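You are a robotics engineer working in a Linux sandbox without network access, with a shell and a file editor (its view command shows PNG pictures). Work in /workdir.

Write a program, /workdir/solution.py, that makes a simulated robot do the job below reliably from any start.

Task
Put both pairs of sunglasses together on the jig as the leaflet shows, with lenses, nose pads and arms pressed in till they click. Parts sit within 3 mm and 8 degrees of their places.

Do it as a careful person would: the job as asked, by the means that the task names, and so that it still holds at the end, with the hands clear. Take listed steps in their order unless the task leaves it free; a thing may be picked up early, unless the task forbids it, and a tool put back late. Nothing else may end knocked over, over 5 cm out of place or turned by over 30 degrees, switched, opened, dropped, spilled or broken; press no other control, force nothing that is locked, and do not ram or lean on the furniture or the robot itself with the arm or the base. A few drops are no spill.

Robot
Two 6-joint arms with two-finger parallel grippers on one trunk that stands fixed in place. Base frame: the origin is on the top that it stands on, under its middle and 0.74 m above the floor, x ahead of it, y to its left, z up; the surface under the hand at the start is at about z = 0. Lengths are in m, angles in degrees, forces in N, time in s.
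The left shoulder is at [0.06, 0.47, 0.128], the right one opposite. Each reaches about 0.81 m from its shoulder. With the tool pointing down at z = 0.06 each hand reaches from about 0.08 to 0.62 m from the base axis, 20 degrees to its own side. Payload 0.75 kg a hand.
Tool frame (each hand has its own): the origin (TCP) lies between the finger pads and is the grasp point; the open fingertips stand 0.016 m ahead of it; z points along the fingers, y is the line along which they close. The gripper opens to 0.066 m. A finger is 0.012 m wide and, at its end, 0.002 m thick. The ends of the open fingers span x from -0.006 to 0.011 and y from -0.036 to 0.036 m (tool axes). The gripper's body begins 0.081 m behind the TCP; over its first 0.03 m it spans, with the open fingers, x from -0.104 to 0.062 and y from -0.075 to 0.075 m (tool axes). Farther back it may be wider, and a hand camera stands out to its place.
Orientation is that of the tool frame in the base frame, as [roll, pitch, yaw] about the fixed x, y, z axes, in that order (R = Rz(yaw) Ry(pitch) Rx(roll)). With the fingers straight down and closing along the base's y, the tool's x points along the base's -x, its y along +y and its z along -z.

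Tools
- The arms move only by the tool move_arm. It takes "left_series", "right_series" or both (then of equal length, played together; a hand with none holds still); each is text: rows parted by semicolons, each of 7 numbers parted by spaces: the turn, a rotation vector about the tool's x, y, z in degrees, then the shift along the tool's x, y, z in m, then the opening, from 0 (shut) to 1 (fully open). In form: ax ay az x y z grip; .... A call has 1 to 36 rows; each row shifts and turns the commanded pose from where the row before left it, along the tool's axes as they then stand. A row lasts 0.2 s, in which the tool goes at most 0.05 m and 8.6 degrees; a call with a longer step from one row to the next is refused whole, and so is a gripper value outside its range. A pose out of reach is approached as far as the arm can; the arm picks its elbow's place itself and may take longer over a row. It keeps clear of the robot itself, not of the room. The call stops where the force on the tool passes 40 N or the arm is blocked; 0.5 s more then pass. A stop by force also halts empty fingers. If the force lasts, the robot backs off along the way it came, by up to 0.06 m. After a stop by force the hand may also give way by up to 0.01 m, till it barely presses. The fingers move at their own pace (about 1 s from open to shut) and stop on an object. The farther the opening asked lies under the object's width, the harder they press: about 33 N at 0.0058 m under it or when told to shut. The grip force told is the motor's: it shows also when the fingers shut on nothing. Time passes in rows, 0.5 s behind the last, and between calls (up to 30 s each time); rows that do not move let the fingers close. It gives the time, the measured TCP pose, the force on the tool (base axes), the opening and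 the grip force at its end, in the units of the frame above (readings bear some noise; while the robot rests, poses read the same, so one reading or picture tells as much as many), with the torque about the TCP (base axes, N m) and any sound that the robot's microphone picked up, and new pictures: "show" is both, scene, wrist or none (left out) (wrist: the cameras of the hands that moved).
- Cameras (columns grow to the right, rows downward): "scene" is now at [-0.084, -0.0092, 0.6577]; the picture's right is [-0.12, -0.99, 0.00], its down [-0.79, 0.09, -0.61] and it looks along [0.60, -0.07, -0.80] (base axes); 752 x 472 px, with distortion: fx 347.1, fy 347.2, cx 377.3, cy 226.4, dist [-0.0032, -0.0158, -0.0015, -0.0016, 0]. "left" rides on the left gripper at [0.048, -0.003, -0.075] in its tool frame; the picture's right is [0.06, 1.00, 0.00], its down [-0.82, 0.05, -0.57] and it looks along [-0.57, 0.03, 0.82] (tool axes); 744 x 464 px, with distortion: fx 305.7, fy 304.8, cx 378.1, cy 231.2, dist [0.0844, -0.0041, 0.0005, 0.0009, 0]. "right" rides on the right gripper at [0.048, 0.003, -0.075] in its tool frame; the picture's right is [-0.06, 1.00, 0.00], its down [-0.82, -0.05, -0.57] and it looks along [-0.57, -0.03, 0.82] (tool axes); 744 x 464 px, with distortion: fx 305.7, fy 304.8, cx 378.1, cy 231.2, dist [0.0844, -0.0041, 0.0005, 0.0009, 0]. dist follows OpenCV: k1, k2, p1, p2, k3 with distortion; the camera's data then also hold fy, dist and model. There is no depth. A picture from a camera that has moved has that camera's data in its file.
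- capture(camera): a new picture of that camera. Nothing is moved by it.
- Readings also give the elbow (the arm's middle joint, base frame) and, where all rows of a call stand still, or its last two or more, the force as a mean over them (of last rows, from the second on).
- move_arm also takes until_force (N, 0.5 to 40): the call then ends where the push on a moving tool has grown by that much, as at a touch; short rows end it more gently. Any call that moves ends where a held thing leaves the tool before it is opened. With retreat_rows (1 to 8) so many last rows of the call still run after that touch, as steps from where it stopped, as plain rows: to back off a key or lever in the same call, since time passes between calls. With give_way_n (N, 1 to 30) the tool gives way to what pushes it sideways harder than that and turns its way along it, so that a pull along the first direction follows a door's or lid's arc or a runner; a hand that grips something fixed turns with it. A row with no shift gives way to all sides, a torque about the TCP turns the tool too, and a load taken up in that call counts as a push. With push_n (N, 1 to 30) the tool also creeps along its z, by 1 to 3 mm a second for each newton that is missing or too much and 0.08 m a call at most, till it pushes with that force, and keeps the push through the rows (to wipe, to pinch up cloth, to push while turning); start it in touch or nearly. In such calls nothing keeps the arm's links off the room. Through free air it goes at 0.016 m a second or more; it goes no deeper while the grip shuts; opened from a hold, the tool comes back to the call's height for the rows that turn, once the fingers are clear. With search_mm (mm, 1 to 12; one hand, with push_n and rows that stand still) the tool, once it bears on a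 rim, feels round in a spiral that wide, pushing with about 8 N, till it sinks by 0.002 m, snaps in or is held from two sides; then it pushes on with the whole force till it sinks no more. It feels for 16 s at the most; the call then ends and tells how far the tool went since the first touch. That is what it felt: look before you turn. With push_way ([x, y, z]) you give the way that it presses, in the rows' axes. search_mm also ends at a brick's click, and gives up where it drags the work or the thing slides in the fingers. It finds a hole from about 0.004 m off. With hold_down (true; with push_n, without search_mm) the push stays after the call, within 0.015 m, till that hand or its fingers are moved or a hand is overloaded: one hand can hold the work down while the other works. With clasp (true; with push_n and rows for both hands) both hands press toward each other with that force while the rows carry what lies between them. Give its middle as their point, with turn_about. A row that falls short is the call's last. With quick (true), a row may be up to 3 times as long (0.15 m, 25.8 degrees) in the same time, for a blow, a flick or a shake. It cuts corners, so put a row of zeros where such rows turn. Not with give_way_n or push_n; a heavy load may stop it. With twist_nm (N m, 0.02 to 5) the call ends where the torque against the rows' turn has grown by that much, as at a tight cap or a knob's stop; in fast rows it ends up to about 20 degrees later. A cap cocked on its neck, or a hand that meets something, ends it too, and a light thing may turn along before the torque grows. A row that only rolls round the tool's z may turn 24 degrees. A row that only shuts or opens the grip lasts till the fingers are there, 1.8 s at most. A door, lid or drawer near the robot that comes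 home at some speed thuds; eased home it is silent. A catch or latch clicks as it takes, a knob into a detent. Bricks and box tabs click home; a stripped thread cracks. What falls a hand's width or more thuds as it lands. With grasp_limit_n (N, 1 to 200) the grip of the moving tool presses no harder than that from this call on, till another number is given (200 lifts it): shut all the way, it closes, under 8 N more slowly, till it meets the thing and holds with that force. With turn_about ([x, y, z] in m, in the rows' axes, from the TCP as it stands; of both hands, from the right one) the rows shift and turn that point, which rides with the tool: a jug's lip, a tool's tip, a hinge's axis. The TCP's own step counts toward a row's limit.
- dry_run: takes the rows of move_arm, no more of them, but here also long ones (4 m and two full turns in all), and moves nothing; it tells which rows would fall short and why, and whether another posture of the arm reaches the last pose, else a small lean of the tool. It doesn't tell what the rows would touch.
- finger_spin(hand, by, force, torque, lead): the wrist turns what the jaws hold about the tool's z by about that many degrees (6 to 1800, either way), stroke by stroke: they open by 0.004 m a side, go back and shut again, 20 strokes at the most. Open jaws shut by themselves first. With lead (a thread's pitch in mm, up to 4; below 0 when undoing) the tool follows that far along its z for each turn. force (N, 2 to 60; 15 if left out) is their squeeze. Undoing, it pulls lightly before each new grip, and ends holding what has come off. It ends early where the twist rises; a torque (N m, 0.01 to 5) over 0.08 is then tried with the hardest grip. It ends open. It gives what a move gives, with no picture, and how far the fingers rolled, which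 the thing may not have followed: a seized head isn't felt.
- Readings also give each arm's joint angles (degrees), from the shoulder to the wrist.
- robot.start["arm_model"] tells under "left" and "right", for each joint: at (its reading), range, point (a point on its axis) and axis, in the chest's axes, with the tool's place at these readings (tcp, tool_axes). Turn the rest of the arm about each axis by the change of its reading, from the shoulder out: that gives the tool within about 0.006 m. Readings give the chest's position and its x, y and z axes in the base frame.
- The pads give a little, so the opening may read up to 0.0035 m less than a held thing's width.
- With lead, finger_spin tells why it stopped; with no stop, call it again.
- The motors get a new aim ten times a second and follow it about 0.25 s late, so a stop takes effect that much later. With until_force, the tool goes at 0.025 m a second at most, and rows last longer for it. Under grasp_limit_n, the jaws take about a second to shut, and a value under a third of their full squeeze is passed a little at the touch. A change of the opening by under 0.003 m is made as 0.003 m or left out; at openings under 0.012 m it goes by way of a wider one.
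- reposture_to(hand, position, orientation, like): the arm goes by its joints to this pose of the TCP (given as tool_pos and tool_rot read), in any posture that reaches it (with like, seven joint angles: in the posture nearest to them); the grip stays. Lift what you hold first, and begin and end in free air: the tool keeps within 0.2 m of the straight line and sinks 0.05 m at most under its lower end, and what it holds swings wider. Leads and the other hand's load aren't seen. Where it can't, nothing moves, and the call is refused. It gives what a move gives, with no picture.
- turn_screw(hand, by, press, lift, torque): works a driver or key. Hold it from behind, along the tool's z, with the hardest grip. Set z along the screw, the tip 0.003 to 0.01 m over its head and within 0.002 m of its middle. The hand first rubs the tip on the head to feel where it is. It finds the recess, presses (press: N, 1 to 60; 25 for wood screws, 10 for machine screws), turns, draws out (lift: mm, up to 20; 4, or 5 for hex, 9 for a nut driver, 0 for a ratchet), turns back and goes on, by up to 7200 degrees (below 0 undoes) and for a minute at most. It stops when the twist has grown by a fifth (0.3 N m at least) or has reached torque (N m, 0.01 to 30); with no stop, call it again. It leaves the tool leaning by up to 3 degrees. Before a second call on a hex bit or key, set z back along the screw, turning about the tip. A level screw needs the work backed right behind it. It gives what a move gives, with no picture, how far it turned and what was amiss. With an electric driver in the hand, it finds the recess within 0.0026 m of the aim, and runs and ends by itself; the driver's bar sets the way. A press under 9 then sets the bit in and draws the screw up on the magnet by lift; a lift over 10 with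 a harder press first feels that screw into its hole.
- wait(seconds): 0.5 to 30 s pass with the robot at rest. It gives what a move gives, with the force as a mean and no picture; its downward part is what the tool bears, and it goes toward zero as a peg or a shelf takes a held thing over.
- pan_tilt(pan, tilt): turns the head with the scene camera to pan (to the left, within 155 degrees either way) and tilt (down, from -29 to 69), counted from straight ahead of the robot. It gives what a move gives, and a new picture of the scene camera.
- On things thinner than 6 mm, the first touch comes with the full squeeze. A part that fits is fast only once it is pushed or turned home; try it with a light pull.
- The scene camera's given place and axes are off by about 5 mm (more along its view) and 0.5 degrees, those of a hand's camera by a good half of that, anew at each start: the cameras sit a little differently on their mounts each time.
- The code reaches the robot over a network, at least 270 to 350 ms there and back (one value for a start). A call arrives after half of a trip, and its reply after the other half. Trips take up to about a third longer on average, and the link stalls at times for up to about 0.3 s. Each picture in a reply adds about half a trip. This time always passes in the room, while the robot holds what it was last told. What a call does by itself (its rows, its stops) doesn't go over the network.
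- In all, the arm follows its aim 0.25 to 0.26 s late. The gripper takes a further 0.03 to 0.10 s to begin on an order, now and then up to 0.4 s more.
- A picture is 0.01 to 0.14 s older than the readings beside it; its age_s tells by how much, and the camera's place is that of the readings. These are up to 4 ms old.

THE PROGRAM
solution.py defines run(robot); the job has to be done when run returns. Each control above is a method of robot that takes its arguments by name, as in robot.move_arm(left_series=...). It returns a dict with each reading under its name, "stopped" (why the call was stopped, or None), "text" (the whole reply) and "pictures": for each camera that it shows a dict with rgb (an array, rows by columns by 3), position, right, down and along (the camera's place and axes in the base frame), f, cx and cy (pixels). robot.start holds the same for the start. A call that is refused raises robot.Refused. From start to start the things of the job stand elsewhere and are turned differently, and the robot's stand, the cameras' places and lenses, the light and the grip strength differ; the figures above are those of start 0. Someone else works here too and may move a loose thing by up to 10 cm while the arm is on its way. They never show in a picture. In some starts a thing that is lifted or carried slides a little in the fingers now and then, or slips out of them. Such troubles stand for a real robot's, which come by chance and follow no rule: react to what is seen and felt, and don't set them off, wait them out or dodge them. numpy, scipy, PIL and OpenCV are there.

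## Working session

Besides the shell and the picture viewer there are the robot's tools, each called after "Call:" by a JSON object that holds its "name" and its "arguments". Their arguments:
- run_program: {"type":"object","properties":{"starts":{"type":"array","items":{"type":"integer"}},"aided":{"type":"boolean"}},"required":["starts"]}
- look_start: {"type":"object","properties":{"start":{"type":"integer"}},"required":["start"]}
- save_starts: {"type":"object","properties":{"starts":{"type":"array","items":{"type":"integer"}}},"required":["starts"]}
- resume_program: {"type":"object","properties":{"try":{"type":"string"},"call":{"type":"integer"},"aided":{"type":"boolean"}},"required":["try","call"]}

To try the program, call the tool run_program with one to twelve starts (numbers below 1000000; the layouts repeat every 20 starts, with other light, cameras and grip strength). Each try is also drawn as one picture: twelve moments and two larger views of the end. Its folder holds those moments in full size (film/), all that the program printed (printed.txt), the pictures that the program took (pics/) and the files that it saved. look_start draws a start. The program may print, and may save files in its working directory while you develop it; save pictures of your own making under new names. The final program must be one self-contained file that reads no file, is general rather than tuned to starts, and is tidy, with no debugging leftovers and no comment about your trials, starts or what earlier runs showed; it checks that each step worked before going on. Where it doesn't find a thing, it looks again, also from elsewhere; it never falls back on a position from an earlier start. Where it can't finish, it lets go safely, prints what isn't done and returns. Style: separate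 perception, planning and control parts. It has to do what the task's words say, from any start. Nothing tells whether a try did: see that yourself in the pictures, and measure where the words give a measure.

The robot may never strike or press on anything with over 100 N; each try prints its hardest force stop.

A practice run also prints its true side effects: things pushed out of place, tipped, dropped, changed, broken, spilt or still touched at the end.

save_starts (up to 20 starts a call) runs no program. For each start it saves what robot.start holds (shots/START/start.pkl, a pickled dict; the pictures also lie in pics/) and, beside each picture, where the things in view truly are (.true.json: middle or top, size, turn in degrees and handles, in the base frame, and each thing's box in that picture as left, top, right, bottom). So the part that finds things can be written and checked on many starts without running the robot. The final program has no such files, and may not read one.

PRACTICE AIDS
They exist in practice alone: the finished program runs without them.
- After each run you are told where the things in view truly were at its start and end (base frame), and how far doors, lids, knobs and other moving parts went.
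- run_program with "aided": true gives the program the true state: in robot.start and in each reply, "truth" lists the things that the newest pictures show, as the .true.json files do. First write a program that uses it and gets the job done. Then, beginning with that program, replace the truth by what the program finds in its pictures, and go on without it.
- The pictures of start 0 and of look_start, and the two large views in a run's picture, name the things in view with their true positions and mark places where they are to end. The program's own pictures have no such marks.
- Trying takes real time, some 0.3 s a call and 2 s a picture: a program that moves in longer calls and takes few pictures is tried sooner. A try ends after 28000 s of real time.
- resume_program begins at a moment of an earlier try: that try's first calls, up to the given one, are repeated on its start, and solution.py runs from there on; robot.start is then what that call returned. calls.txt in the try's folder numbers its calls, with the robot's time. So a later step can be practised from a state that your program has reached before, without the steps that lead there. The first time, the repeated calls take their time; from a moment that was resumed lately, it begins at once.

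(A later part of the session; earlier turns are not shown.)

```bash
cd /workdir; cat src/e_planning.py
```

```text
# ======================================================================================================
# Planning: the parts and their order, how to hold each, and ways round what stands up
# ======================================================================================================

VIEW = 70.0           # how far back along the fingers the hand first looks at its goal
DECK = 60.0           # all but the arms lies under this height
STEADY = 65.0         # above this height an arm that leans a little is too far off to go by
RACK_LIFT = 50.0      # how far an arm is drawn up out of its rack
RACK_LEAN = -0.9      # how the arms lean in their rack
ROOM = 16.0           # the room that is worth seeking round the hand near a goal that it has seen
BLIND = 28.0          # and the room that it needs till then
LEAST_MERIT = -12.0   # a grasp with less has no room for the fingers


@dataclasses.dataclass(eq=False)
class Kind:
    """A kind of part: its shape, and the ways to hold it."""

    name: str
    shape: Shape
    width: float            # between the fingers
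    opening: int            # how far they open to take it
    release: int            # and at least to leave it
    play: tuple             # how far it may move, in its own axes, as it is gripped
    grasps: list
    askew: tuple = ()       # more grasps, for when it lies askew
    turns: range = range(1)
    swing: int = 24         # how far it may swing between the fingers
    gripped_at: float = 0   # how far to one side of its origin it is gripped
    flat: bool = False      # whether the fingers turn it square
    standing: tuple = ()    # the places of the arms that stand up from it


FRONT = Kind("front", front_shape(), 2 * RIM_RADIUS, 65, 62, (2, 2, 1, 2, 1, 2), gripped_at=RIM_Y,
             grasps=[tips_at(0, -side * RIM_Y, -5, side * yaw, pitch) for yaws in ((90, 70, 110, 60), (-55, -46))
                     for pitch in (-5, 5, 15, 25) for yaw in yaws for side in (-1, 1)])
LENS = Kind("lens", lens_shape(), 2 * LENS_RADIUS, 55, 53, (1, 1, 0.5, 2, 2, 0.1), turns=range(-120, 121, 15), swing=8,
            grasps=[tips_at(0, 0, -5, 0, pitch) for pitch in (-7, -12, 0)],
            askew=tuple(tips_at(0, 0, 0, 0, pitch) for pitch in (10, -22, 20, -32, 31, 42)))
PAD = Kind("nose pad", pad_shape(), 2 * PAD_HALF_WIDTH, 36, 24, (1, 0.5, 0.3, 0.5, 2, 0.5), flat=True,
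           grasps=[tips_at(0, 0, 4.5, 0, pitch) for pitch in (16, 20, 24)])
ARM = Kind("arm", arm_shape(), 2 * ARM_HALF_WIDTH, 36, 18, (0.25, 0.5, 0.3, 0.4, 1.2, 0.3), flat=True, standing=((0, 0, 0),),
           grasps=[tips_at(0, 0, height, 0, pitch) for height, pitch in ((43, 39), (43, 47), (58, 29))])


class Part:
    """One part, with its place on its board and its place on the front."""

    def __init__(self, kind, colour, on_board, on_front):
        self.kind, self.colour, self.tops = kind, colour, kind.shape.tops()
        self.on_board, self.on_front = np.array(on_board, float), np.array(on_front, float)
        self.state = "on board"             # later "held", "laid" at its place, "loose" elsewhere, "lost" or "mounted"
        self.lies = None                    # its pose when it is loose, or about where it was lost
        self.joined = False                 # whether it has come to count as a piece of the front


class Pair:
    """One pair of sunglasses: its parts in the leaflet's order, and its nest on the jig."""

    def __init__(self, colour, lens_colour, pad_colour, nest_side):
        self.name = colour
        self.nest = np.array([0, nest_side * NEST_Y, NEST_Z])
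        self.seated = False                 # whether the last look showed the front in its nest
        sides = (-nest_side, nest_side)
        self.parts = [
            Part(FRONT, colour, (-55, 0, 20), (0, 0, 0)),
            *(Part(LENS, lens_colour, (8.1, side * 50, 21.6), (0, side * RIM_Y, LEDGE)) for side in sides),
            Part(PAD, pad_colour, (13.1, 0, 19.9), (PEG_X, 0, BRIDGE_TOP)),
            *(Part(ARM, colour, (65.1, side * 35, 10), (SOCKET_X, side * SOCKET_Y, SOCKET_TOP - TENON)) for side in sides)]
        self.front = self.parts[0]

    def those(self, state, but=None):
        return [part for part in self.parts if part.state == state and part is not but and not part.joined]

    def join(self):
        """Makes one part of the front and all that is mounted on it, to be held by its inner arm if it has one."""
        arms = tuple(part.on_front for part in self.parts if part.kind is ARM and part.state == "mounted")
        kind = dataclasses.replace(FRONT, shape=self.glasses())
        if arms:
            kind = dataclasses.replace(ARM, name=kind.name, shape=kind.shape, play=kind.play, gripped_at=SOCKET_Y, standing=arms,
                                       grasps=[shift(*arms[0]) @ grasp for grasp in ARM.grasps])
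        for part in self.those("mounted", self.front):
            part.joined = True
        self.front.kind = kind

    def board(self):
        """The board's shape with what lies on it."""
        shape = board_shape()
        for part in self.those("on board"):
            shape.add(part.kind.shape, part.on_board, STEADY)
        return shape

    def glasses(self):
        """The shape of what is put together so far. A part that is only laid, or a loose front, just hides its place."""
        shape = Shape()
        for part in self.those("mounted"):
            shape.add(part.kind.shape, part.on_front, STEADY)
        for part in self.those("laid") + [self.front] * (self.front.state == "loose"):
            shape.behind(part.kind.shape, part.on_front)
        return shape


def loaded_jig(pairs):
    shape = jig_shape()
    for pair in pairs:
        shape.add(pair.glasses(), pair.nest)
    return shape


def bare_jig(pairs):
    shape = jig_shape()
    for pair in pairs:
        shape.behind(pair.glasses(), pair.nest)
    return shape


def arms_of(part, where):
    """Points on the arms that stand up from a part with this pose."""
    return [apply(where @ shift(*place), ARM.shape.points[::4]) for place in part.kind.standing]


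def standing_arms(pair, board, pairs, jig, but=None):
    """Points on the arms that stand in this pair's board, on the jig or loose."""
    things = [(part, board @ shift(*part.on_board)) for part in pair.those("on board", but)]
    things += [(part, part.lies) for other in pairs for part in other.those("loose", but)]
    things += [(other.front, other.front.lies) for other in pairs if other.front.state == "lost"]
    things += [(part, jig @ shift(*other.nest + part.on_front))
               for other in pairs for state in ("laid", "mounted") for part in other.those(state, but)]
    return np.vstack([points for thing in things for points in arms_of(*thing)] + [1e4 * UP])


def room(tool, boxes, obstacles):
    """How near the hand comes to any of these points."""
    points = apply(inv(tool), obstacles)[:, None]
    return np.linalg.norm(np.maximum(0, np.maximum(boxes[:, ::2] - points, points - boxes[:, 1::2])), axis=2).min()


def standoffs(tool, least, boxes, obstacles):
    """How far back along the fingers the hand may stop for its first look at a goal: the roomiest and nearest first."""
    ways = least + np.arange(0, 121, 20)
    return sorted(ways, key=lambda way: way / 40 - min(room(backed(tool, way), boxes, obstacles), BLIND))


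def merit(tool, opening, linkage, obstacles):
    """How well the hand can come to a goal: by the room round it and by the slack in its joints."""
    tools = [backed(tool, way) for way in (0, VIEW / 2, VIEW, 1.7 * VIEW)]
    rooms = [room(tool, hand_boxes(opening), obstacles) for tool in tools]
    slack = min(linkage.slack(tool) for tool in tools[:3:2])
    return min(*rooms, ROOM) - 3 * max(5 - min(rooms), 0) + min(rooms[2] - BLIND, 0) / 4 - 2 * max(14 - slack, 0)


def inward(part):
    """The turn of a lens that has the hand's camera look toward the bridge."""
    return -90 * np.sign(part.on_front[1]) * (part.kind is LENS)


def plan_turns(part, grasp, target, linkage, obstacles):
    """The turns that a part can be laid down with, the best first: each with its merit. Only a lens has a choice."""
    kind = part.kind
    angles = [angle for angle in kind.turns if kind is not LENS or abs(angle) >= 60]
    merits = [merit(target @ turn(z=angle) @ grasp, kind.release, linkage, obstacles) - abs(angle - inward(part)) / 30
              for angle in angles]
    return [(worth, turn(z=angle)) for worth, angle in sorted(zip(merits, angles), reverse=True)]


def plan_grasps(part, source, target, linkage, round_source, round_target):
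    """The ways to take a part, the best first: the merit, the grasp, and the turns where it is taken and laid."""
    kind, plans = part.kind, []
    askew = list(kind.askew) if part.state == "loose" else []
    free = kind.width / 2 * np.sin(np.radians(tilt(source)))        # the room under the middle of a part that leans
    for rank, grasp in enumerate(kind.grasps + askew):
        if part.state == "loose":           # the fingertips must stay above what it lies on
            grasp = shift(z=max(0.3 - apply(grasp, TIPS)[2], 0)) @ grasp
        laying, laid = plan_turns(part, grasp, target, linkage, round_target)[0]
        for taken in kind.turns:
            tool = source @ turn(z=taken) @ grasp
            dip = max(abs(tool[2, :3] @ (TIP_NEAR - TIP_FAR)) / 2 - free, 0) if askew else 0
            taking = merit(tool, kind.opening, linkage, round_source) - abs(taken + inward(part)) / 30
            taking -= 30 * abs(tool[2, 1]) + 4 * dip
            worth = min(taking, laying) + 0.2 * max(taking, laying) - 5 * rank / len(kind.grasps + askew)
            plans.append((worth, (grasp, turn(z=taken), laid)))
    return sorted(plans, key=lambda plan: -plan[0])


def plan_release(tool, obstacles):
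    """The opening that leaves the most room both round a standing arm and beside the fingers, as they draw back."""
    def spare(opening):
        return min((opening - ARM.width) / 2, *(room(backed(tool, way), finger_boxes(opening), obstacles) for way in range(0, 81, 20)))
    return max(range(ARM.release, 45, 4), key=spare)


def by_merit(plans):
    """Plans that leave room for the fingers, each with a margin to the robot's own body, the best first."""
    options = itertools.product([plan for plan in plans if plan[0] > LEAST_MERIT][:40], (20, 10, 0))
    return [(plan, margin) for (_, plan), margin in sorted(options, key=lambda option: -option[0][0] - option[1] / 4)]


def pinched(held, kind):
    """A part's pose in the tool frame once the fingers have centred it and turned it square to their pads."""
    if kind.flat:
        held = shift(*TIPS) @ turn(*np.degrees(np.cross(held[:3, 1], [0, np.sign(held[1, 1]), 0]))) @ shift(*-TIPS) @ held
    middle = apply(held, [0, np.sign(apply(inv(held), TIPS)[1]) * kind.gripped_at, 0])
    return shift(y=-middle[1]) @ held


def slidable(off):
    """Whether a lens with this pose relative to its place lies on that rim, so that it can be slid in."""
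    return np.linalg.norm(off[:2, 3]) < 22 and tilt(off) < 12 and off[2, 3] < 9


def plan_ways(start, goal, boxes, linkage, obstacles, detours):
    """Ways that keep clear, the lowest first: back along the fingers, across (round the near side if need be) and in.

    The way across may begin nearer to the robot, by any of the detours.
    """
    def raised(tool, backs=(0,)):
        lowest = apply(tool, boxes[:, [[x, y, z] for x in (0, 1) for y in (2, 3) for z in (4, 5)]])[..., 2].min()
        tools = [(lift + back / 3, shift(-back) @ backed(tool, max(DECK + lift - lowest, 0) / -tool[2, 2]))
                 for lift in (0, 30, 70, 110, 150) for back in backs]
        return [(cost, tool, linkage.slack(tool)) for cost, tool in tools]

    def keeps_clear(corners, care):
        """The room that is needed grows as the hand leaves the place that it has seen."""
        gone = 0.0
        for leg, (a, b) in enumerate(zip(corners, corners[1:])):
            way = gap(a, b)
            length = np.linalg.norm(way[:3]) + 2 * np.linalg.norm(way[3:])
            for share in np.linspace(0, 1, int(length / 12) + 2):
                needed = min(max(first_room + 0.15 * (gone + share * length), 8 * np.sign(leg)), last_room)
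                if room(moved(a, share * way), boxes, obstacles) < care * needed - 1.5:
                    return False
            gone += length
        return True

    first_room, last_room = min(room(start, boxes, obstacles) - 4, 8), min(room(goal, boxes, obstacles), BLIND + 4)
    start_slack = linkage.slack(start)
    options = sorted(itertools.product(raised(start, detours), raised(goal), (0, 60, 120), (0.5, 0.15, 0.85)),
                     key=lambda way: way[0][0] + way[1][0] + way[2] + 200 * abs(way[3] - 0.5))
    for care in (1.0, 0.7, 0.4):
        for (_, first, first_slack), (_, last, last_slack), back, turned in options:
            x, y = (first[:2, 3] + last[:2, 3]) / 2
            middle = shift(x - back, y, max(first[2, 3], last[2, 3]))
            middle = middle @ fingers_down(facing(first) + turned * (facing(last) - facing(first)),
                                           -np.degrees(np.arcsin((first[2, 0] + last[2, 0]) / 2)))
            corners = [start, first, middle, last, goal]
            roomy = first_slack > min(20 * care - 14, start_slack - 1) and last_slack > 20 * care - 14
            if roomy and keeps_clear(corners, care) and linkage.slack(middle) > 5:
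                if care < 1: say('   way', care)  #dev
                yield [corner for corner, before in zip(corners[1:], corners) if not np.allclose(corner, before)]
```

```bash
cd /workdir; cat src/d_control.py
```

```text
# ======================================================================================================
# Control: one arm with soft, sticky joints
# ======================================================================================================

FULL_OPENING = 66.0
JOINTS = [0, 1, 3, 4, 5, 6]                                 # base, shoulder, elbow and the three of the wrist
STRAIGHTEST = 28.0                                          # an elbow straighter than this steers the hand badly
FLATTEST = 10.0                                             # and so does a wrist that is bent less than this
WRIST = np.array([0.0, 0.0, -200.0])
FRICTION = np.array([0.13, 0.07, 0.38, 0.13, 0.3, 0.13])    # how far a moving joint trails its aim
LIFTING, SINKING = 2.25, 1.0                                # and the shoulder more, for each metre of reach
SAG = np.array([0.0, -0.75, -0.35, 0.0, 0.0, 0.0])          # the lead that just bears the arm's weight
CREEP = np.array([0.025, 0.08])                             # the share of its lead that a stuck shoulder or elbow creeps a second
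STIFFNESS = np.array([6.3, 6.3, 6.3, 2.0, 2.0, 2.0])        # N m a degree
SHOWN = np.array([1.4, 1.7, 2.0])                           # N m that the force reading shows for a degree of lead


class Trouble(Exception):
    """A step did not go as planned."""


class OutOfReach(Trouble):
    """The arm could not take a pose."""


class Linkage:
    """The arm's joints, from the shoulder out."""

    def __init__(self, start, side):
        model = start["arm_model"][side]
        self.at, self.ranges, axes, points = (np.array(model[key], float)[JOINTS] for key in ("at", "range", "axis", "point"))
        self.axes, self.points = unit(axes), 1000 * (points + start["chest position"])
        self.ranges[[2, 4], 0] = STRAIGHTEST, FLATTEST
        self.tool = pose(Rotation.from_matrix(np.transpose(model["tool_axes"])).as_matrix(),
                         1000 * np.add(model["tcp"], start["chest position"]))

    def follow(self, joints, point=(0, 0, 0)):
        """The tool's pose, and how a point of it shifts and the tool turns for one degree of each joint."""
        link, ways, pivots = pose(), [], []
        for axis, pivot, angle in zip(self.axes, self.points, joints - self.at):
            ways.append(link[:3, :3] @ axis)
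            pivots.append(apply(link, pivot))
            link = link @ shift(*pivot) @ turn(*axis * angle) @ shift(*-pivot)
        tool = link @ self.tool
        return tool, np.c_[np.radians(np.cross(ways, apply(tool, point) - pivots)), ways].T

    def slack(self, goal):
        """How far the joints stay from the ends of their ranges at a goal with the fingers down."""
        x, y = goal[:2, 3] - self.points[0, :2]
        base = np.degrees(np.arctan2(y, x))
        joints = np.array([base * self.axes[0, 2], 10, 80, 0, 90, (base - facing(goal)) * self.axes[0, 2]])
        for _ in range(12):
            tool, jacobian = self.follow(joints)
            change = np.linalg.solve(jacobian, gap(tool, goal))
            if np.abs(change).max() < 1:
                return np.minimum(joints - self.ranges[:, 0], self.ranges[:, 1] - joints).min()
            joints = joints + change / max(np.abs(change).max() / 25, 1)
        return -30.0


class Hand:
    """Keeps track of the aim that the motors were given, and steers by the lead of that aim, joint by joint."""

    def __init__(self, robot, side):
        self.robot, self.side = robot, side
        self.linkage = Linkage(robot.start, side)
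        self.parking = tips_at(260, np.sign(self.linkage.points[0, 1]) * 440, 230)
        self.clicks = 0
        self.take(robot.start)
        self.aim, self.grip = self.pose, self.opening
        self.mount = None
        self.rest = SAG.copy()
        self.braced = np.zeros(3)       # the wrist's lead against a push

    def take(self, reply):
        def reading(name):
            return np.array(reply[f"{self.side}_{name}"], float)
        self.reply = reply
        axes = Rotation.from_euler("xyz", reading("tool_rot"), degrees=True).as_matrix()
        self.pose = pose(axes, 1000 * reading("tool_pos"))
        self.opening = 1000 * float(reading("width"))
        self.force = reading("mean force" if f"{self.side}_mean force" in reply else "contact_force")
        self.joints = reading("joint angles")
        heard = " ".join(line for line in reply["text"].splitlines() if line.startswith("heard"))
        self.clicks += "snap" in heard or "click" in heard
        trace(self)  #dev
        if extra(self) or reply['stopped']: say('!!', reply['time_s'], reply['stopped'], extra(self))  #dev

    def jacobian(self, point=(0, 0, 0)):
        return self.linkage.follow(self.joints[JOINTS], point)[1]

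    def friction(self, ways):
        """The leads that the first joints need to keep turning, each its way."""
        reach = np.linalg.norm(apply(self.pose, WRIST)[:2] - self.linkage.points[0, :2]) / 1000
        leads = FRICTION[:len(ways)].copy()
        leads[1] += reach * (SINKING if ways[1] > 0 else LIFTING)
        return leads * ways

    def lead_now(self):
        return np.linalg.solve(self.jacobian(), gap(self.pose, self.aim))

    def strain(self):
        """The lead of the three big joints beyond their rest, as their motors' torques show it."""
        return -np.degrees(self.jacobian(WRIST)[:3, :3].T @ self.force) / 1000 / SHOWN

    def series(self, aims):
        """The rows that lead the aim through these poses, and where they leave it."""
        rows, now, last = [], self.aim, None
        for aim in aims:
            change = np.zeros(6) if aim is last else six(inv(now) @ aim)
            change, last = np.r_[np.round(change[:3], 1), np.round(change[3:], 2)], aim
            now = now @ step(change)
            rows.append("%.2f %.2f %.2f %.4f %.4f %.4f %.3f" % (*change[3:], *change[:3] / 1000, self.grip / FULL_OPENING))
        return {self.side + "_series": "; ".join(rows)}, now

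    def falls_short(self, aims):
        """At which of these poses, taken in turn, the arm would fall short."""
        found = re.search(r"fall short: row ([\d, ]+)", self.robot.dry_run(**self.series(aims)[0])["text"])
        return [int(row) - 1 for row in re.findall(r"\d+", found[1])] if found else []

    def homeward(self, tool):
        """The level direction from a pose to the shoulder."""
        return unit((self.linkage.points[0] - tool[:3, 3]) * [1, 1, 0])

    def reaches(self, goal, back, margin):
        """Whether the hand can come in to a goal from so far back, with a margin to the robot's own body."""
        nearer = shift(*margin * (self.homeward(goal) - [0.5, 0, 0.3])) @ goal
        way = [self.parking, shift(z=40) @ backed(goal, back), backed(nearer, back), nearer]
        return max(self.falls_short(way), default=0) < 2

    def send(self, aims, **options):
        """Leads the aim through these poses, one a row."""
        for first in range(0, len(aims), 36):
            start, (rows, aim) = self.pose, self.series(aims[first:first + 36])
            try:
                self.take(self.robot.move_arm(**rows, **options))
            except self.robot.Refused as refusal:
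                raise Trouble("a move was refused") from refusal
            self.aim = aim
            if self.reply["stopped"] or "out of reach" in self.reply["text"]:
                self.aim = self.pose
                raise Trouble(self.reply["stopped"]) if self.reply["stopped"] else OutOfReach("a pose is out of reach")
            self.learn_rest(distance(start, self.pose))

    def learn_rest(self, way):
        """Follows the lead at which shoulder and elbow rest: it changes with the posture, so the more after a long way."""
        strain = self.strain()
        if np.abs(strain).max() < 1.6:
            self.rest[1:3] += min(0.25 + way / 250, 0.8) * (self.lead_now()[:3] - strain - self.rest[:3])[1:]
            self.rest[1:3] = np.clip(self.rest[1:3], -2, 1.5)

    def glide(self, *aims, pace=30.0, hold=0):
        """Straight lines through the aims, at pace mm a row, with a pause at each corner."""
        path, start = [], self.aim
        for aim in aims:
            way = gap(start, aim)
            count = int(max(np.linalg.norm(way[:3]) / pace, np.linalg.norm(way[3:]) / 7)) + 1
            path += 2 * path[-1:] + [moved(start, way * (k + 1) / count) for k in range(count)]
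            start = aim
        self.send(path + path[-1:] * hold)

    def resting(self):
        """The lead with which each joint just stays where it is, in free air."""
        wrist, self.braced = np.clip(self.lead_now()[3:] - self.braced, -2, 2), np.zeros(3)
        self.rest[3:] = np.clip(self.rest[3:], wrist - FRICTION[3:], wrist + FRICTION[3:])
        return self.rest

    def move(self, *goals, pace=30.0):
        """Straight lines through the goals, allowing for the arm's sag."""
        sag = self.jacobian() @ self.resting()
        self.glide(*[moved(goal, sag) for goal in goals], pace=pace)

    def slide(self, goal, pace=8.0):
        """A short straight line, on which each joint's aim leads by its friction, so that none falls behind."""
        jacobian = self.jacobian()
        ways = np.clip(np.linalg.solve(jacobian, gap(self.pose, goal)) / 0.4, -1, 1)
        lead = jacobian @ (self.resting() + self.friction(ways))
        self.glide(moved(self.pose, lead), moved(goal, lead), pace=pace)
        say('   slide', apply(self.pose, TIPS) - apply(goal, TIPS), gap(self.pose, goal)[3:])  #dev

    def nudge(self, goal, point, pace=8.0):
        """Slides a point of the tool to its place at the goal, without turning."""
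        self.slide(shift(*apply(goal, point) - apply(self.pose, point)) @ self.pose, pace)

    def astray(self):
        """Whether the motors' aim seems to differ from the one that was given, as after a way near a joint's limit."""
        return (np.abs(self.lead_now()[:3] - self.strain() - SAG[:3] / 2) > [0.9, 1.6, 1.5]).any()

    def renew_aim(self):
        """In free air, gives the aim outright, so that it is known for certain again."""
        for lift in (0, 5, 15, 30):
            aim = shift(z=lift) @ moved(self.pose, self.jacobian()[:, :3] @ self.rest[:3])
            angles = Rotation.from_matrix(aim[:3, :3]).as_euler("xyz", degrees=True)
            try:
                self.take(self.robot.reposture_to(hand=self.side, position=list(aim[:3, 3] / 1000),
                                                  orientation=list(angles), like=list(self.joints)))
            except self.robot.Refused:
                say('refused')  #dev
                continue
            self.aim = aim
            return

    def set_grip(self, opening):
        self.grip = opening
        self.send([self.aim] * 2)

    def lead(self, lead, wrist=(0, 0, 0), hold=3):
        """Sets the big joints' aims so far beyond where they would rest, and turns the wrist's aims by so much."""
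        lead = np.r_[self.rest[:3] + lead, self.lead_now()[3:] + wrist]
        self.glide(moved(self.pose, self.jacobian() @ lead), hold=hold)

    def relax(self, hold=0):
        self.bear(np.zeros(3), np.zeros(3), hold)

    def miss(self, goal, point):
        """Where the shoulder alone would bring a point of the tool beside its place at the goal, and its height."""
        sink = self.jacobian(point)[:3, 1]
        miss = apply(goal, point) - apply(self.pose, point)
        return (miss - sink * miss[2] / sink[2])[:2], -miss[2]

    def settle(self, goal, point, across, above, rounds=14):
        """Brings a point of the tool over its place at the goal: within across, at a height in the range above."""
        t0 = self.reply['time_s']  #dev
        low = 99  #dev
        lead = np.zeros(3)
        for count in range(rounds):
            aside, height = self.miss(goal, point)
            if count: low = min(low, height - above[0])  #dev
            if np.linalg.norm(aside) < across and above[0] <= height <= above[1]:
                break
            jacobian, spare = self.jacobian(point), height - above[0] + 1
            miss = np.r_[aside, 0] * (spare > 0) + jacobian[:3, 1] / jacobian[2, 1] * (np.mean(above) - height)
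            wrist = np.linalg.solve(jacobian, np.r_[miss, gap(self.pose, goal)[3:]])[3:]
            wrist *= (np.abs(wrist) > (0.7 if count == 0 else 1.3)) & (spare > 0)
            need = np.r_[np.linalg.solve(jacobian[:3, :3], miss - jacobian[:3, 3:] @ wrist), wrist]
            falls = np.maximum(-jacobian[2] * need, 0)
            if falls.sum() > max(spare, 0.1):       # the joints that lift go ahead, as any of them may stick
                need[falls > 0.2] *= max(spare, 0) / falls.sum()
            reach = np.abs(need[:3]) * np.linalg.norm(jacobian[:3, :3], axis=0)
            need[:3] *= reach > [0.4 * across, 0.3 * (above[1] - above[0]), 0.4 * across]
            lead, seconds = self.lead_for(need[:3], lead)
            j0 = self.joints[JOINTS]  #dev
            self.lead(lead, need[3:], max(3, int((seconds - 1) / 0.2)))
            if VERBOSE: say('      ', aside, '%.2f' % height, 'need', need, 'lead', lead, '%.1f' % seconds, 'went', self.joints[JOINTS] - j0, self.strain())  #dev
        aside, height = self.miss(goal, point)
        say('   settle', count, '%.0fs' % (self.reply['time_s'] - t0), aside, '%.2f' % height, gap(self.pose, goal)[3:], self.rest[1:3], 'low %.1f' % min(low, height - above[0]), 'elbow', self.joints[3])  #dev
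        return np.linalg.norm(aside)

    def lead_for(self, need, last):
        """The leads that turn the joints as needed, and for how long: big steps by slipping, small ones by creeping."""
        slips, friction = np.abs(need) > [0, 0.2, 0.15], np.abs(self.friction(np.where(need > 0, 1, -1)))
        lead = np.where(slips, np.abs(need) + friction, 0)
        creep, most = np.abs(need[1:]) / CREEP, 0.9 * friction[1:]
        seconds = 0 if slips[1:].any() else np.clip((creep / most).max(), 1.5, 5)
        lead[1:] = np.where(slips[1:], lead[1:], np.minimum(creep / max(seconds, 1.5), most))
        if need[0] * last[0] > 0:
            lead[0] = max(lead[0], min(abs(self.lead_now()[0]), 3 * friction[0]) + abs(need[0]))
        return np.sign(need) * lead, seconds

    def leaning(self):
        """The lead with which the shoulder just lets the hand down on what is under it."""
        return self.friction([0, 1, 0]) + [0, 0.27, 0]

    def sink(self, point, lowest):
        """Lets the shoulder alone down gently, till a point of the tool rests on something or is this low."""
        heights = [np.inf, np.inf, apply(self.pose, point)[2]]
        while heights[-1] > lowest and heights[-3] - heights[-1] > 0.3 and len(heights) < 16:
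            self.lead(self.leaning())
            heights.append(apply(self.pose, point)[2])
        say('   sink', np.array(heights[2:]) - lowest)  #dev

    def bear(self, point, force, hold=3):
        """Has a point of the tool push with this force, or come nearer to what it is to push on."""
        lead = np.degrees(self.jacobian(point)[:3].T @ force) / 1000 / STIFFNESS
        wrist, self.braced, rest = lead[3:] - self.braced, lead[3:], self.rest.copy()
        self.lead(lead[:3] + self.friction([0, np.any(force), 0]), wrist, hold)
        self.rest = rest                # a push would pass for a change in it

    def picture(self):
        self.send([self.aim] * 2, show="wrist")
        picture = Picture(self.reply["pictures"][self.side])
        if self.mount is not None:
            picture.pose = self.pose @ self.mount
            for body in finger_bodies(self.opening):
                picture.blind(apply(inv(self.mount), body))
        return picture
```

```bash
cd /workdir; cat src/a_geometry.py src/b_shapes.py
```

```text
"""Puts two pairs of sunglasses together on the jig, in the leaflet's order.

Lengths are in mm and angles in degrees, except in the calls to the robot. A pose is a 4 x 4 matrix.
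The parts of this file: geometry, shapes, perception, control, planning, the job.
"""
import contextlib
import dataclasses
import itertools
import re

import cv2
import numpy as np
from scipy.spatial import ConvexHull
from scipy.spatial.transform import Rotation

# ======================================================================================================
# Geometry
# ======================================================================================================

UP = np.array([0.0, 0.0, 1.0])


def pose(axes=np.eye(3), place=(0, 0, 0)):
    matrix = np.eye(4)
    matrix[:3, :3], matrix[:3, 3] = axes, place
    return matrix


def shift(x=0.0, y=0.0, z=0.0):
    return pose(place=(x, y, z))


def turn(x=0.0, y=0.0, z=0.0):
    """The turn by a rotation vector."""
    return pose(Rotation.from_rotvec([x, y, z], degrees=True).as_matrix())


def step(six):
    """The pose that six numbers stand for: a shift, then a rotation vector."""
    return shift(*six[:3]) @ turn(*six[3:])


def six(matrix):
    return np.r_[matrix[:3, 3], Rotation.from_matrix(matrix[:3, :3]).as_rotvec(degrees=True)]


def inv(matrix):
    return pose(matrix[:3, :3].T, -matrix[:3, :3].T @ matrix[:3, 3])


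def apply(matrix, points):
    return np.asarray(points, float) @ matrix[:3, :3].T + matrix[:3, 3]


def unit(vectors):
    return vectors / np.maximum(np.linalg.norm(vectors, axis=-1, keepdims=True), 1e-12)


def gap(start, end):
    """The shift and the turn, in the outer frame's axes, that lead from one pose to another."""
    return six(pose(end[:3, :3] @ start[:3, :3].T, end[:3, 3] - start[:3, 3]))


def moved(start, by):
    """A pose shifted, and turned about its own origin, in the outer frame's axes."""
    return pose(turn(*by[3:])[:3, :3] @ start[:3, :3], start[:3, 3] + by[:3])


def distance(one, other):
    return np.linalg.norm(one[:3, 3] - other[:3, 3])


def heading(matrix):
    return np.degrees(np.arctan2(matrix[1, 0], matrix[0, 0]))


def tilt(matrix):
    return np.degrees(np.arccos(np.clip(matrix[2, 2], -1, 1)))


def fingers_down(yaw=0.0, pitch=0.0):
    """The tool pointing down, its camera facing along yaw; pitch leans the fingertips that way."""
    return turn(z=yaw) @ turn(y=180 - pitch)


def backed(tool, way):
    """The tool drawn back along its fingers."""
    return tool @ shift(z=-way)


def facing(tool):
    """The yaw of a tool that points down."""
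    return np.degrees(np.arctan2(-tool[0, 1], tool[1, 1]))


# ======================================================================================================
# Shapes: what the things look like. In each frame x points away from the robot, y left and z up.
# ======================================================================================================

HOLLOW = -1.0
COLOURS = {                 # the hue and how far it may differ, the least and the most saturation
    "tortoiseshell": (28, 18, 0.5, 1.0), "green": (130, 45, 0.15, 1.0), "orange": (32, 15, 0.62, 1.0),
    "coral": (5, 18, 0.4, 1.0), "blue": (220, 35, 0.15, 1.0), "white": (0, 180, 0.0, 0.33)}


class Shape:
    """Points on a thing's edges, and the upright prisms that can hide them."""

    def __init__(self):
        self.points, self.along, self.side_a, self.side_b, self.rounding = (np.zeros((0, 3)) for _ in range(5))
        self.prisms = []

    def edge(self, *values):
        """Adds points, the edge's direction, the normals of its two faces and its radius (below 0: a hollow edge)."""
        for name, value in zip(("points", "along", "side_a", "side_b", "rounding"), values):
            setattr(self, name, np.vstack([getattr(self, name), np.broadcast_to(value, values[0].shape)]))

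    def line(self, start, end, side_a, side_b, spacing=2.0, rounding=0.0):
        start, end = np.array(start, float), np.array(end, float)
        count = max(3, int(np.linalg.norm(end - start) / spacing))
        share = (np.arange(count)[:, None] + 1.0) / (count + 1)
        self.edge(start + share * (end - start), unit(end - start), side_a, side_b, rounding)

    def circle(self, x, y, z, radius, facing=1, outer=1, rounding=0.0, count=56):
        out = spokes(count)
        self.edge([x, y, z] + radius * out, np.cross(UP, out), outer * out, facing * UP, rounding)

    def outline(self, corners, z, facing=1, outer=1, spacing=2.0, rounding=0.0):
        """Level edges between corners that run counterclockwise."""
        for start, end in zip(corners[:-1], corners[1:]):
            out = np.cross(unit(np.r_[np.subtract(end, start), 0]), UP)
            self.line((*start, z), (*end, z), outer * out, facing * UP, spacing, rounding)

    def box(self, x, y, half_x, half_y, low, high, spacing=2.0, rounding=0.0, stands=True):
        corners = rectangle(x, y, half_x, half_y)
        self.outline(corners, high, spacing=spacing, rounding=rounding)
        self.outline(corners, low, 1 if stands else -1, spacing=spacing, rounding=HOLLOW if stands else rounding)
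        for cx, cy in corners[:4]:
            self.line((cx, cy, low), (cx, cy, high), [np.sign(cx - x), 0, 0], [0, np.sign(cy - y), 0], spacing, rounding)
        self.block(x, y, half_x, half_y, low, high)

    def block(self, x, y, half_x, half_y, low, high):
        self.prisms.append(("block", np.array([x, y, low]), high - low, half_x, half_y))

    def ring(self, x, y, inner, outer, low, high):
        self.prisms.append(("ring", np.array([x, y, low]), high - low, inner, outer))

    def add(self, other, place=(0, 0, 0), below=np.inf):
        """Adds another shape, with its edges up to some height."""
        low = other.points[:, 2] < below
        self.edge(other.points[low] + place, other.along[low], other.side_a[low], other.side_b[low], other.rounding[low])
        return self.behind(other, place)

    def behind(self, other, place):
        """Lets another shape hide this one."""
        self.prisms += [(kind, foot + place, *size) for kind, foot, *size in other.prisms]
        return self

    def contour(self, eye):
        """Where the edges seem to lie from this place, which on a rounded one depends on the line of sight."""
        sight, both = unit(eye - self.points), self.side_a + self.side_b
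        grazing = unit(np.cross(self.along, sight))
        grazing *= np.sign((grazing * both).sum(1))[:, None]
        in_full_view = np.minimum((sight * self.side_a).sum(1), (sight * self.side_b).sum(1)) > 0
        return self.points + np.maximum(self.rounding, 0) * (np.where(in_full_view[:, None], unit(both), grazing) - both)

    def seen_from(self, eye):
        """Which edge points show clearly from this place."""
        sight = unit(eye - self.points)
        a, b = (sight * self.side_a).sum(1), (sight * self.side_b).sum(1)
        less, more = np.minimum(a, b), np.maximum(a, b)
        seen = np.where(self.rounding[:, 0] < 0, less > 0.15, (more > 0.01) & ((less <= 0.01) | (less > 0.3)))
        rise = np.where(np.abs(sight[:, 2]) < 1e-3, 1e-3, sight[:, 2])
        for kind, foot, height, u, v in self.prisms:
            levels = foot[2] + np.linspace(0.1, height - 0.1, int(np.clip(height / 1.5, 3, 12)))
            reach = (levels[:, None] - self.points[:, 2]) / rise
            x = self.points[:, 0] + reach * sight[:, 0] - foot[0]
            y = self.points[:, 1] + reach * sight[:, 1] - foot[1]
            if kind == "ring":
                inside = (x * x + y * y < (v - 0.2) ** 2) & (np.hypot(x, y) > u + 0.2)
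            else:
                inside = (np.abs(x) < u - 0.2) & (np.abs(y) < v - 0.2)
            seen &= ~(inside & (reach > 0.3)).any(0)
        return seen

    def tops(self):
        """Points that show the thing's colour from above."""
        points = np.vstack([foot + height * UP + (kind == "ring") * (u + v) / 2 * spokes(12)
                            for kind, foot, height, u, v in self.prisms])
        return points[points[:, 2] > 0.4 * points[:, 2].max()]

    def hulls(self):
        """Corner points of convex bodies that together cover the thing."""
        round_about, bodies = spokes(24), []
        for kind, foot, height, u, v in self.prisms:
            if kind == "block":
                bases = [np.c_[rectangle(0, 0, u, v), np.zeros(5)]]
            elif u < 0:
                bases = [v * round_about]
            else:
                bases = [np.vstack([r * round_about[[k - 2, k - 1, k]] for r in (u, v)]) for k in range(0, 24, 2)]
            bodies += [foot + np.vstack([base, base + height * UP]) for base in bases]
        return bodies

    def surface(self):
        """Points all over the thing."""
        points = [self.points[::2]]
        for kind, foot, height, u, v in self.prisms:
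            grid = itertools.product(*(np.linspace(-half, half, int(abs(half) / 2) + 2) for half in (u, v)), [0])
            points.append(foot + height * UP + (v * spokes(24) if kind == "ring" else list(grid)))
        return np.vstack(points)


def spokes(count):
    """Level directions all round."""
    angle = (np.arange(count) + 0.5) * 2 * np.pi / count
    return np.c_[np.cos(angle), np.sin(angle), 0 * angle]


def rectangle(x, y, half_x, half_y):
    return [(x + i * half_x, y + j * half_y) for i, j in ((-1, -1), (1, -1), (1, 1), (-1, 1), (-1, -1))]


RIM_Y, RIM_RADIUS, RIM_HEIGHT, LEDGE = 33.5, 27.52, 5.4, 2.5
SOCKET_X, SOCKET_Y, SOCKET_TOP = 13.05, 65.55, 10.55
PEG_X, BRIDGE_TOP = 11.0, 4.9
LENS_RADIUS, LENS_HEIGHT = 22.87, 3.0
PAD_HALF_WIDTH, PAD_HEIGHT = 8.55, 9.7
ARM_HALF_WIDTH, TENON = 2.5, 7.0
FRONT_ENDS = [(RIM_RADIUS, 0, 0), (-RIM_RADIUS, 0, 0), (0, RIM_Y + RIM_RADIUS, 0), (0, -RIM_Y - RIM_RADIUS, 0)]
NEST_Y, NEST_Z, RACK_TOP = 85.0, 30.0, 43.5


def socket_shape():
    """The origin is where the tip of an arm's tenon is to be."""
    shape = Shape()
    shape.box(0, 0, 6.3, 4.82, TENON - SOCKET_TOP, TENON, 1.3, 0.27, stands=False)
    shape.outline(rectangle(0, 0, 3.56, 2.06), TENON + 0.01, outer=-1, spacing=1.1)
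    return shape


def front_shape():
    """The origin lies between the rims' middles, at their underside."""
    shape = Shape()
    for side in (-1, 1):
        y = side * RIM_Y
        shape.circle(0, y, RIM_HEIGHT, RIM_RADIUS, rounding=0.25)
        shape.circle(0, y, 0, RIM_RADIUS, facing=-1, rounding=0.6)
        shape.circle(0, y, RIM_HEIGHT, 24.37, outer=-1)
        shape.circle(0, y, LEDGE + 0.1, 20.92, outer=-1)
        shape.ring(0, y, 24.37, RIM_RADIUS, 0, RIM_HEIGHT)
        shape.ring(0, y, 20.92, RIM_RADIUS, 0, LEDGE + 0.1)
        shape.add(socket_shape(), (SOCKET_X, side * SOCKET_Y, SOCKET_TOP - TENON))
        shape.block(SOCKET_X, side * 61, 6.25, 3, 0, RIM_HEIGHT)
    shape.outline([(15.7, -8), (15.7, 8)], BRIDGE_TOP, spacing=1.5, rounding=0.25)
    shape.outline([(6.6, 6), (6.6, -6)], BRIDGE_TOP, spacing=1.5, rounding=0.25)
    shape.block(PEG_X, 0, 4.5, 12, 0, BRIDGE_TOP)
    return shape


def lens_shape():
    """The origin is the middle of the underside."""
    shape = Shape()
    shape.circle(0, 0, LENS_HEIGHT, LENS_RADIUS, rounding=1.08, count=80)
    shape.circle(0, 0, 0, LENS_RADIUS, facing=-1, rounding=1.08, count=80)
    shape.ring(0, 0, -1, LENS_RADIUS - 0.3, 0, LENS_HEIGHT)
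    return shape


def pad_shape():
    """The origin is the middle of the body's underside; the legs point toward the robot."""
    shape, w, top, toward = Shape(), PAD_HALF_WIDTH, PAD_HEIGHT, [-1, 0, 0]
    shape.outline([(-15.9, -w), (4.7, -w), (4.7, w), (-15.9, w)], top, spacing=0.9, rounding=0.4)
    shape.line((-4.7, -2.8, 0), (-4.7, 2.8, 0), toward, -UP, 0.9, 0.4)
    shape.block(0, 0, 4.6, w - 0.1, 0.3, top - 0.4)
    for side in (-1, 1):
        shape.line((-4.7, side * 2.9, top), (-15.9, side * 5.7, top - 0.2), [-0.24, -0.97 * side, 0], UP, 0.9, 0.4)
        shape.line((-15.9, side * 5.7, 1.1), (-15.9, side * w, 1.1), toward, -UP, 0.7, 0.4)
        for y, out in ((5.7, -1), (w, 1)):
            shape.line((-15.9, side * y, 1.1), (-15.9, side * y, top), toward, [0, side * out, 0], 1.6, 0.4)
        shape.block(-10.2, side * 7.1, 5.6, 1.35, 1.5, top - 0.6)
    return shape


def arm_shape():
    """The origin is the tip of the tenon; the hook leans toward the robot."""
    shape, flat = Shape(), np.array([1, 0, 1])
    near = np.array([(-4.6, 2.65, TENON), (-3.3, 2.35, 95), (-10.8, 2.33, 115), (-27.5, 2.33, 138.4)])
    far = np.array([(4.6, 2.65, TENON), (3.3, 2.35, 95), (-3.2, 2.33, 115), (-18.5, 2.33, 139)])
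    for corners, facing in ((near, -1), (far, 1)):
        for low, high in zip(corners[:-1], corners[1:]):
            out = facing * unit(np.cross([0, 1, 0], (high - low) * flat))
            for side in (-1, 1):
                shape.line(low * [1, side, 1], high * [1, side, 1], out, [0, side, 0], 2.2, 0.2)
        shape.line(corners[0] * [1, -0.8, 1], corners[0] * [1, 0.8, 1], [facing, 0, 0], -UP, 0.25, 0.2)
        shape.line(corners[-1] * [1, -1, 1], corners[-1], out, UP, 0.5, 0.2)
    for notch in near[1:3]:
        shape.line(notch * [1, -0.7, 1], notch * [1, 0.7, 1], [-1, 0, 0], [-1, 0, 0], 0.2, HOLLOW)
    for side in (-1, 1):
        shape.line(near[-1] * [1, side, 1], far[-1] * [1, side, 1], UP, [0, side, 0], 1.3, 0.2)
        shape.line((-3.3, side * 1.8, 0.8), (-3.3, side * 1.8, 5.2), [-1, 0, 0], [0, side, 0], 0.7)
    shape.line((-3.3, -1.4, 0.8), (-3.3, 1.4, 0.8), [-1, 0, 0], -UP, 0.25)
    shape.block(0, 0, 3.3, ARM_HALF_WIDTH, TENON + 0.5, 95)
    shape.block(0, 0, 3.2, 1.7, 1.0, TENON + 0.5)
    return shape


def board_shape():
    """The origin is on the table under the board's middle."""
    shape = Shape()
    shape.box(0, 0, 85, 85, 0, 9.7, 4.1, 2.1)
    shape.box(65.2, 0, 12, 59.9, 9.7, RACK_TOP, 3.3, 0.3)
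    for side in (-1, 1):
        shape.block(-55, side * RIM_Y, 16, 18, 9.7, 20)
        shape.ring(8.1, side * 50, -1, 13, 9.7, 21.6)
    shape.block(13.1, 0, 5, 7, 9.7, 19.9)
    return shape


def jig_shape():
    """The origin is on the table under the jig's middle."""
    shape = Shape()
    shape.box(0, 0, 50, 170, 0, 18.2, 4.3, 2.5)
    for nest in (-NEST_Y, NEST_Y):
        for side in (-1, 1):
            y = nest + side * RIM_Y
            shape.circle(0, y, NEST_Z, 24.5)
            shape.circle(0, y, NEST_Z + 1.8, 19.9)
            shape.circle(0, y, 18.2, 24.5, rounding=HOLLOW)
            shape.ring(0, y, -1, 24.5, 18.2, NEST_Z)
            shape.ring(0, y, -1, 19.9, NEST_Z, NEST_Z + 1.8)
            shape.box(SOCKET_X, nest + side * SOCKET_Y, 5.75, 4.5, 18.2, NEST_Z - 0.1, rounding=0.2)
        shape.ring(-10, nest, -1, 4.5, 18.2, 35)
    return shape


TIP_Z = 15.5          # the fingertips, ahead of the TCP
TIP_X = 4.0           # the middle of their ends
TIPS = np.array([TIP_X, 0, TIP_Z])
PINCH = TIPS - [0, 0, 3]
TIP_FAR, TIP_NEAR = np.array([-1.0, -0.2, 15.1]), np.array([8.95, 0.1, 15.95])
FAR_EDGE, NEAR_EDGE = np.array([-0.366, 0.102, -1.0]), np.array([0.196, 0.454, -1.0])


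def tips_at(x, y, z, yaw=0.0, pitch=0.0):
    """The tool's pose with its fingertips at this place."""
    return shift(x, y, z) @ fingers_down(yaw, pitch) @ shift(*-TIPS)


def finger_outlines(opening):
    """Each finger's outline as its own camera sees it, in the tool frame, from the far root to the near one."""
    bend = TIP_NEAR + 36 * NEAR_EDGE
    line = np.array([TIP_FAR + 62 * FAR_EDGE, TIP_FAR, TIP_NEAR, bend, bend + [0, 90, 0]]) + [0, opening / 2, 0]
    return line, line * [1, -1, 1]


def fingers_shape(opening):
    shape = Shape()
    for root, far, near, bend, _ in finger_outlines(opening):
        for start, end, spacing in ((far, far + 0.6 * (root - far), 2.5), (far, near, 1), (near, bend, 2.5)):
            shape.line(start, end, [0.6, 0, -0.8], [-0.6, 0, 0.8], spacing)
    return shape


def finger_bodies(opening):
    """Convex bodies that together cover the fingers in their camera's picture."""
    return [body for root, far, near, bend, beyond in finger_outlines(opening)
            for body in (np.array([root, far, near, bend]), np.array([root, bend, beyond, root + beyond - bend]))]


def finger_boxes(opening):
    """Boxes that cover the fingers, as rows of lowest and highest x, y and z in the tool frame."""
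    boxes = []
    for up in range(6, 97, 6):
        far, near = TIP_FAR + up * FAR_EDGE, TIP_NEAR + up * NEAR_EDGE
        for side in (-1, 1):
            ys = sorted(side * (opening / 2 + np.array([0, min(near[1] + 2, 21)])))
            boxes.append((max(far[0], -24), min(near[0], 24), *ys, TIP_Z - up, TIP_Z - up + 6))
    return np.array(boxes, float)


def hand_boxes(opening):
    """Boxes that cover the whole hand."""
    return np.vstack([(-25, 25, -75, 75, -125, -81), (-104, -55, -25, 25, -140, -96), (-60, -25, -20, 20, -140, -110),
                      (25, 62, -13, 13, -88, -60), (-30, 30, -30, 30, -220, -110), finger_boxes(opening)])
```

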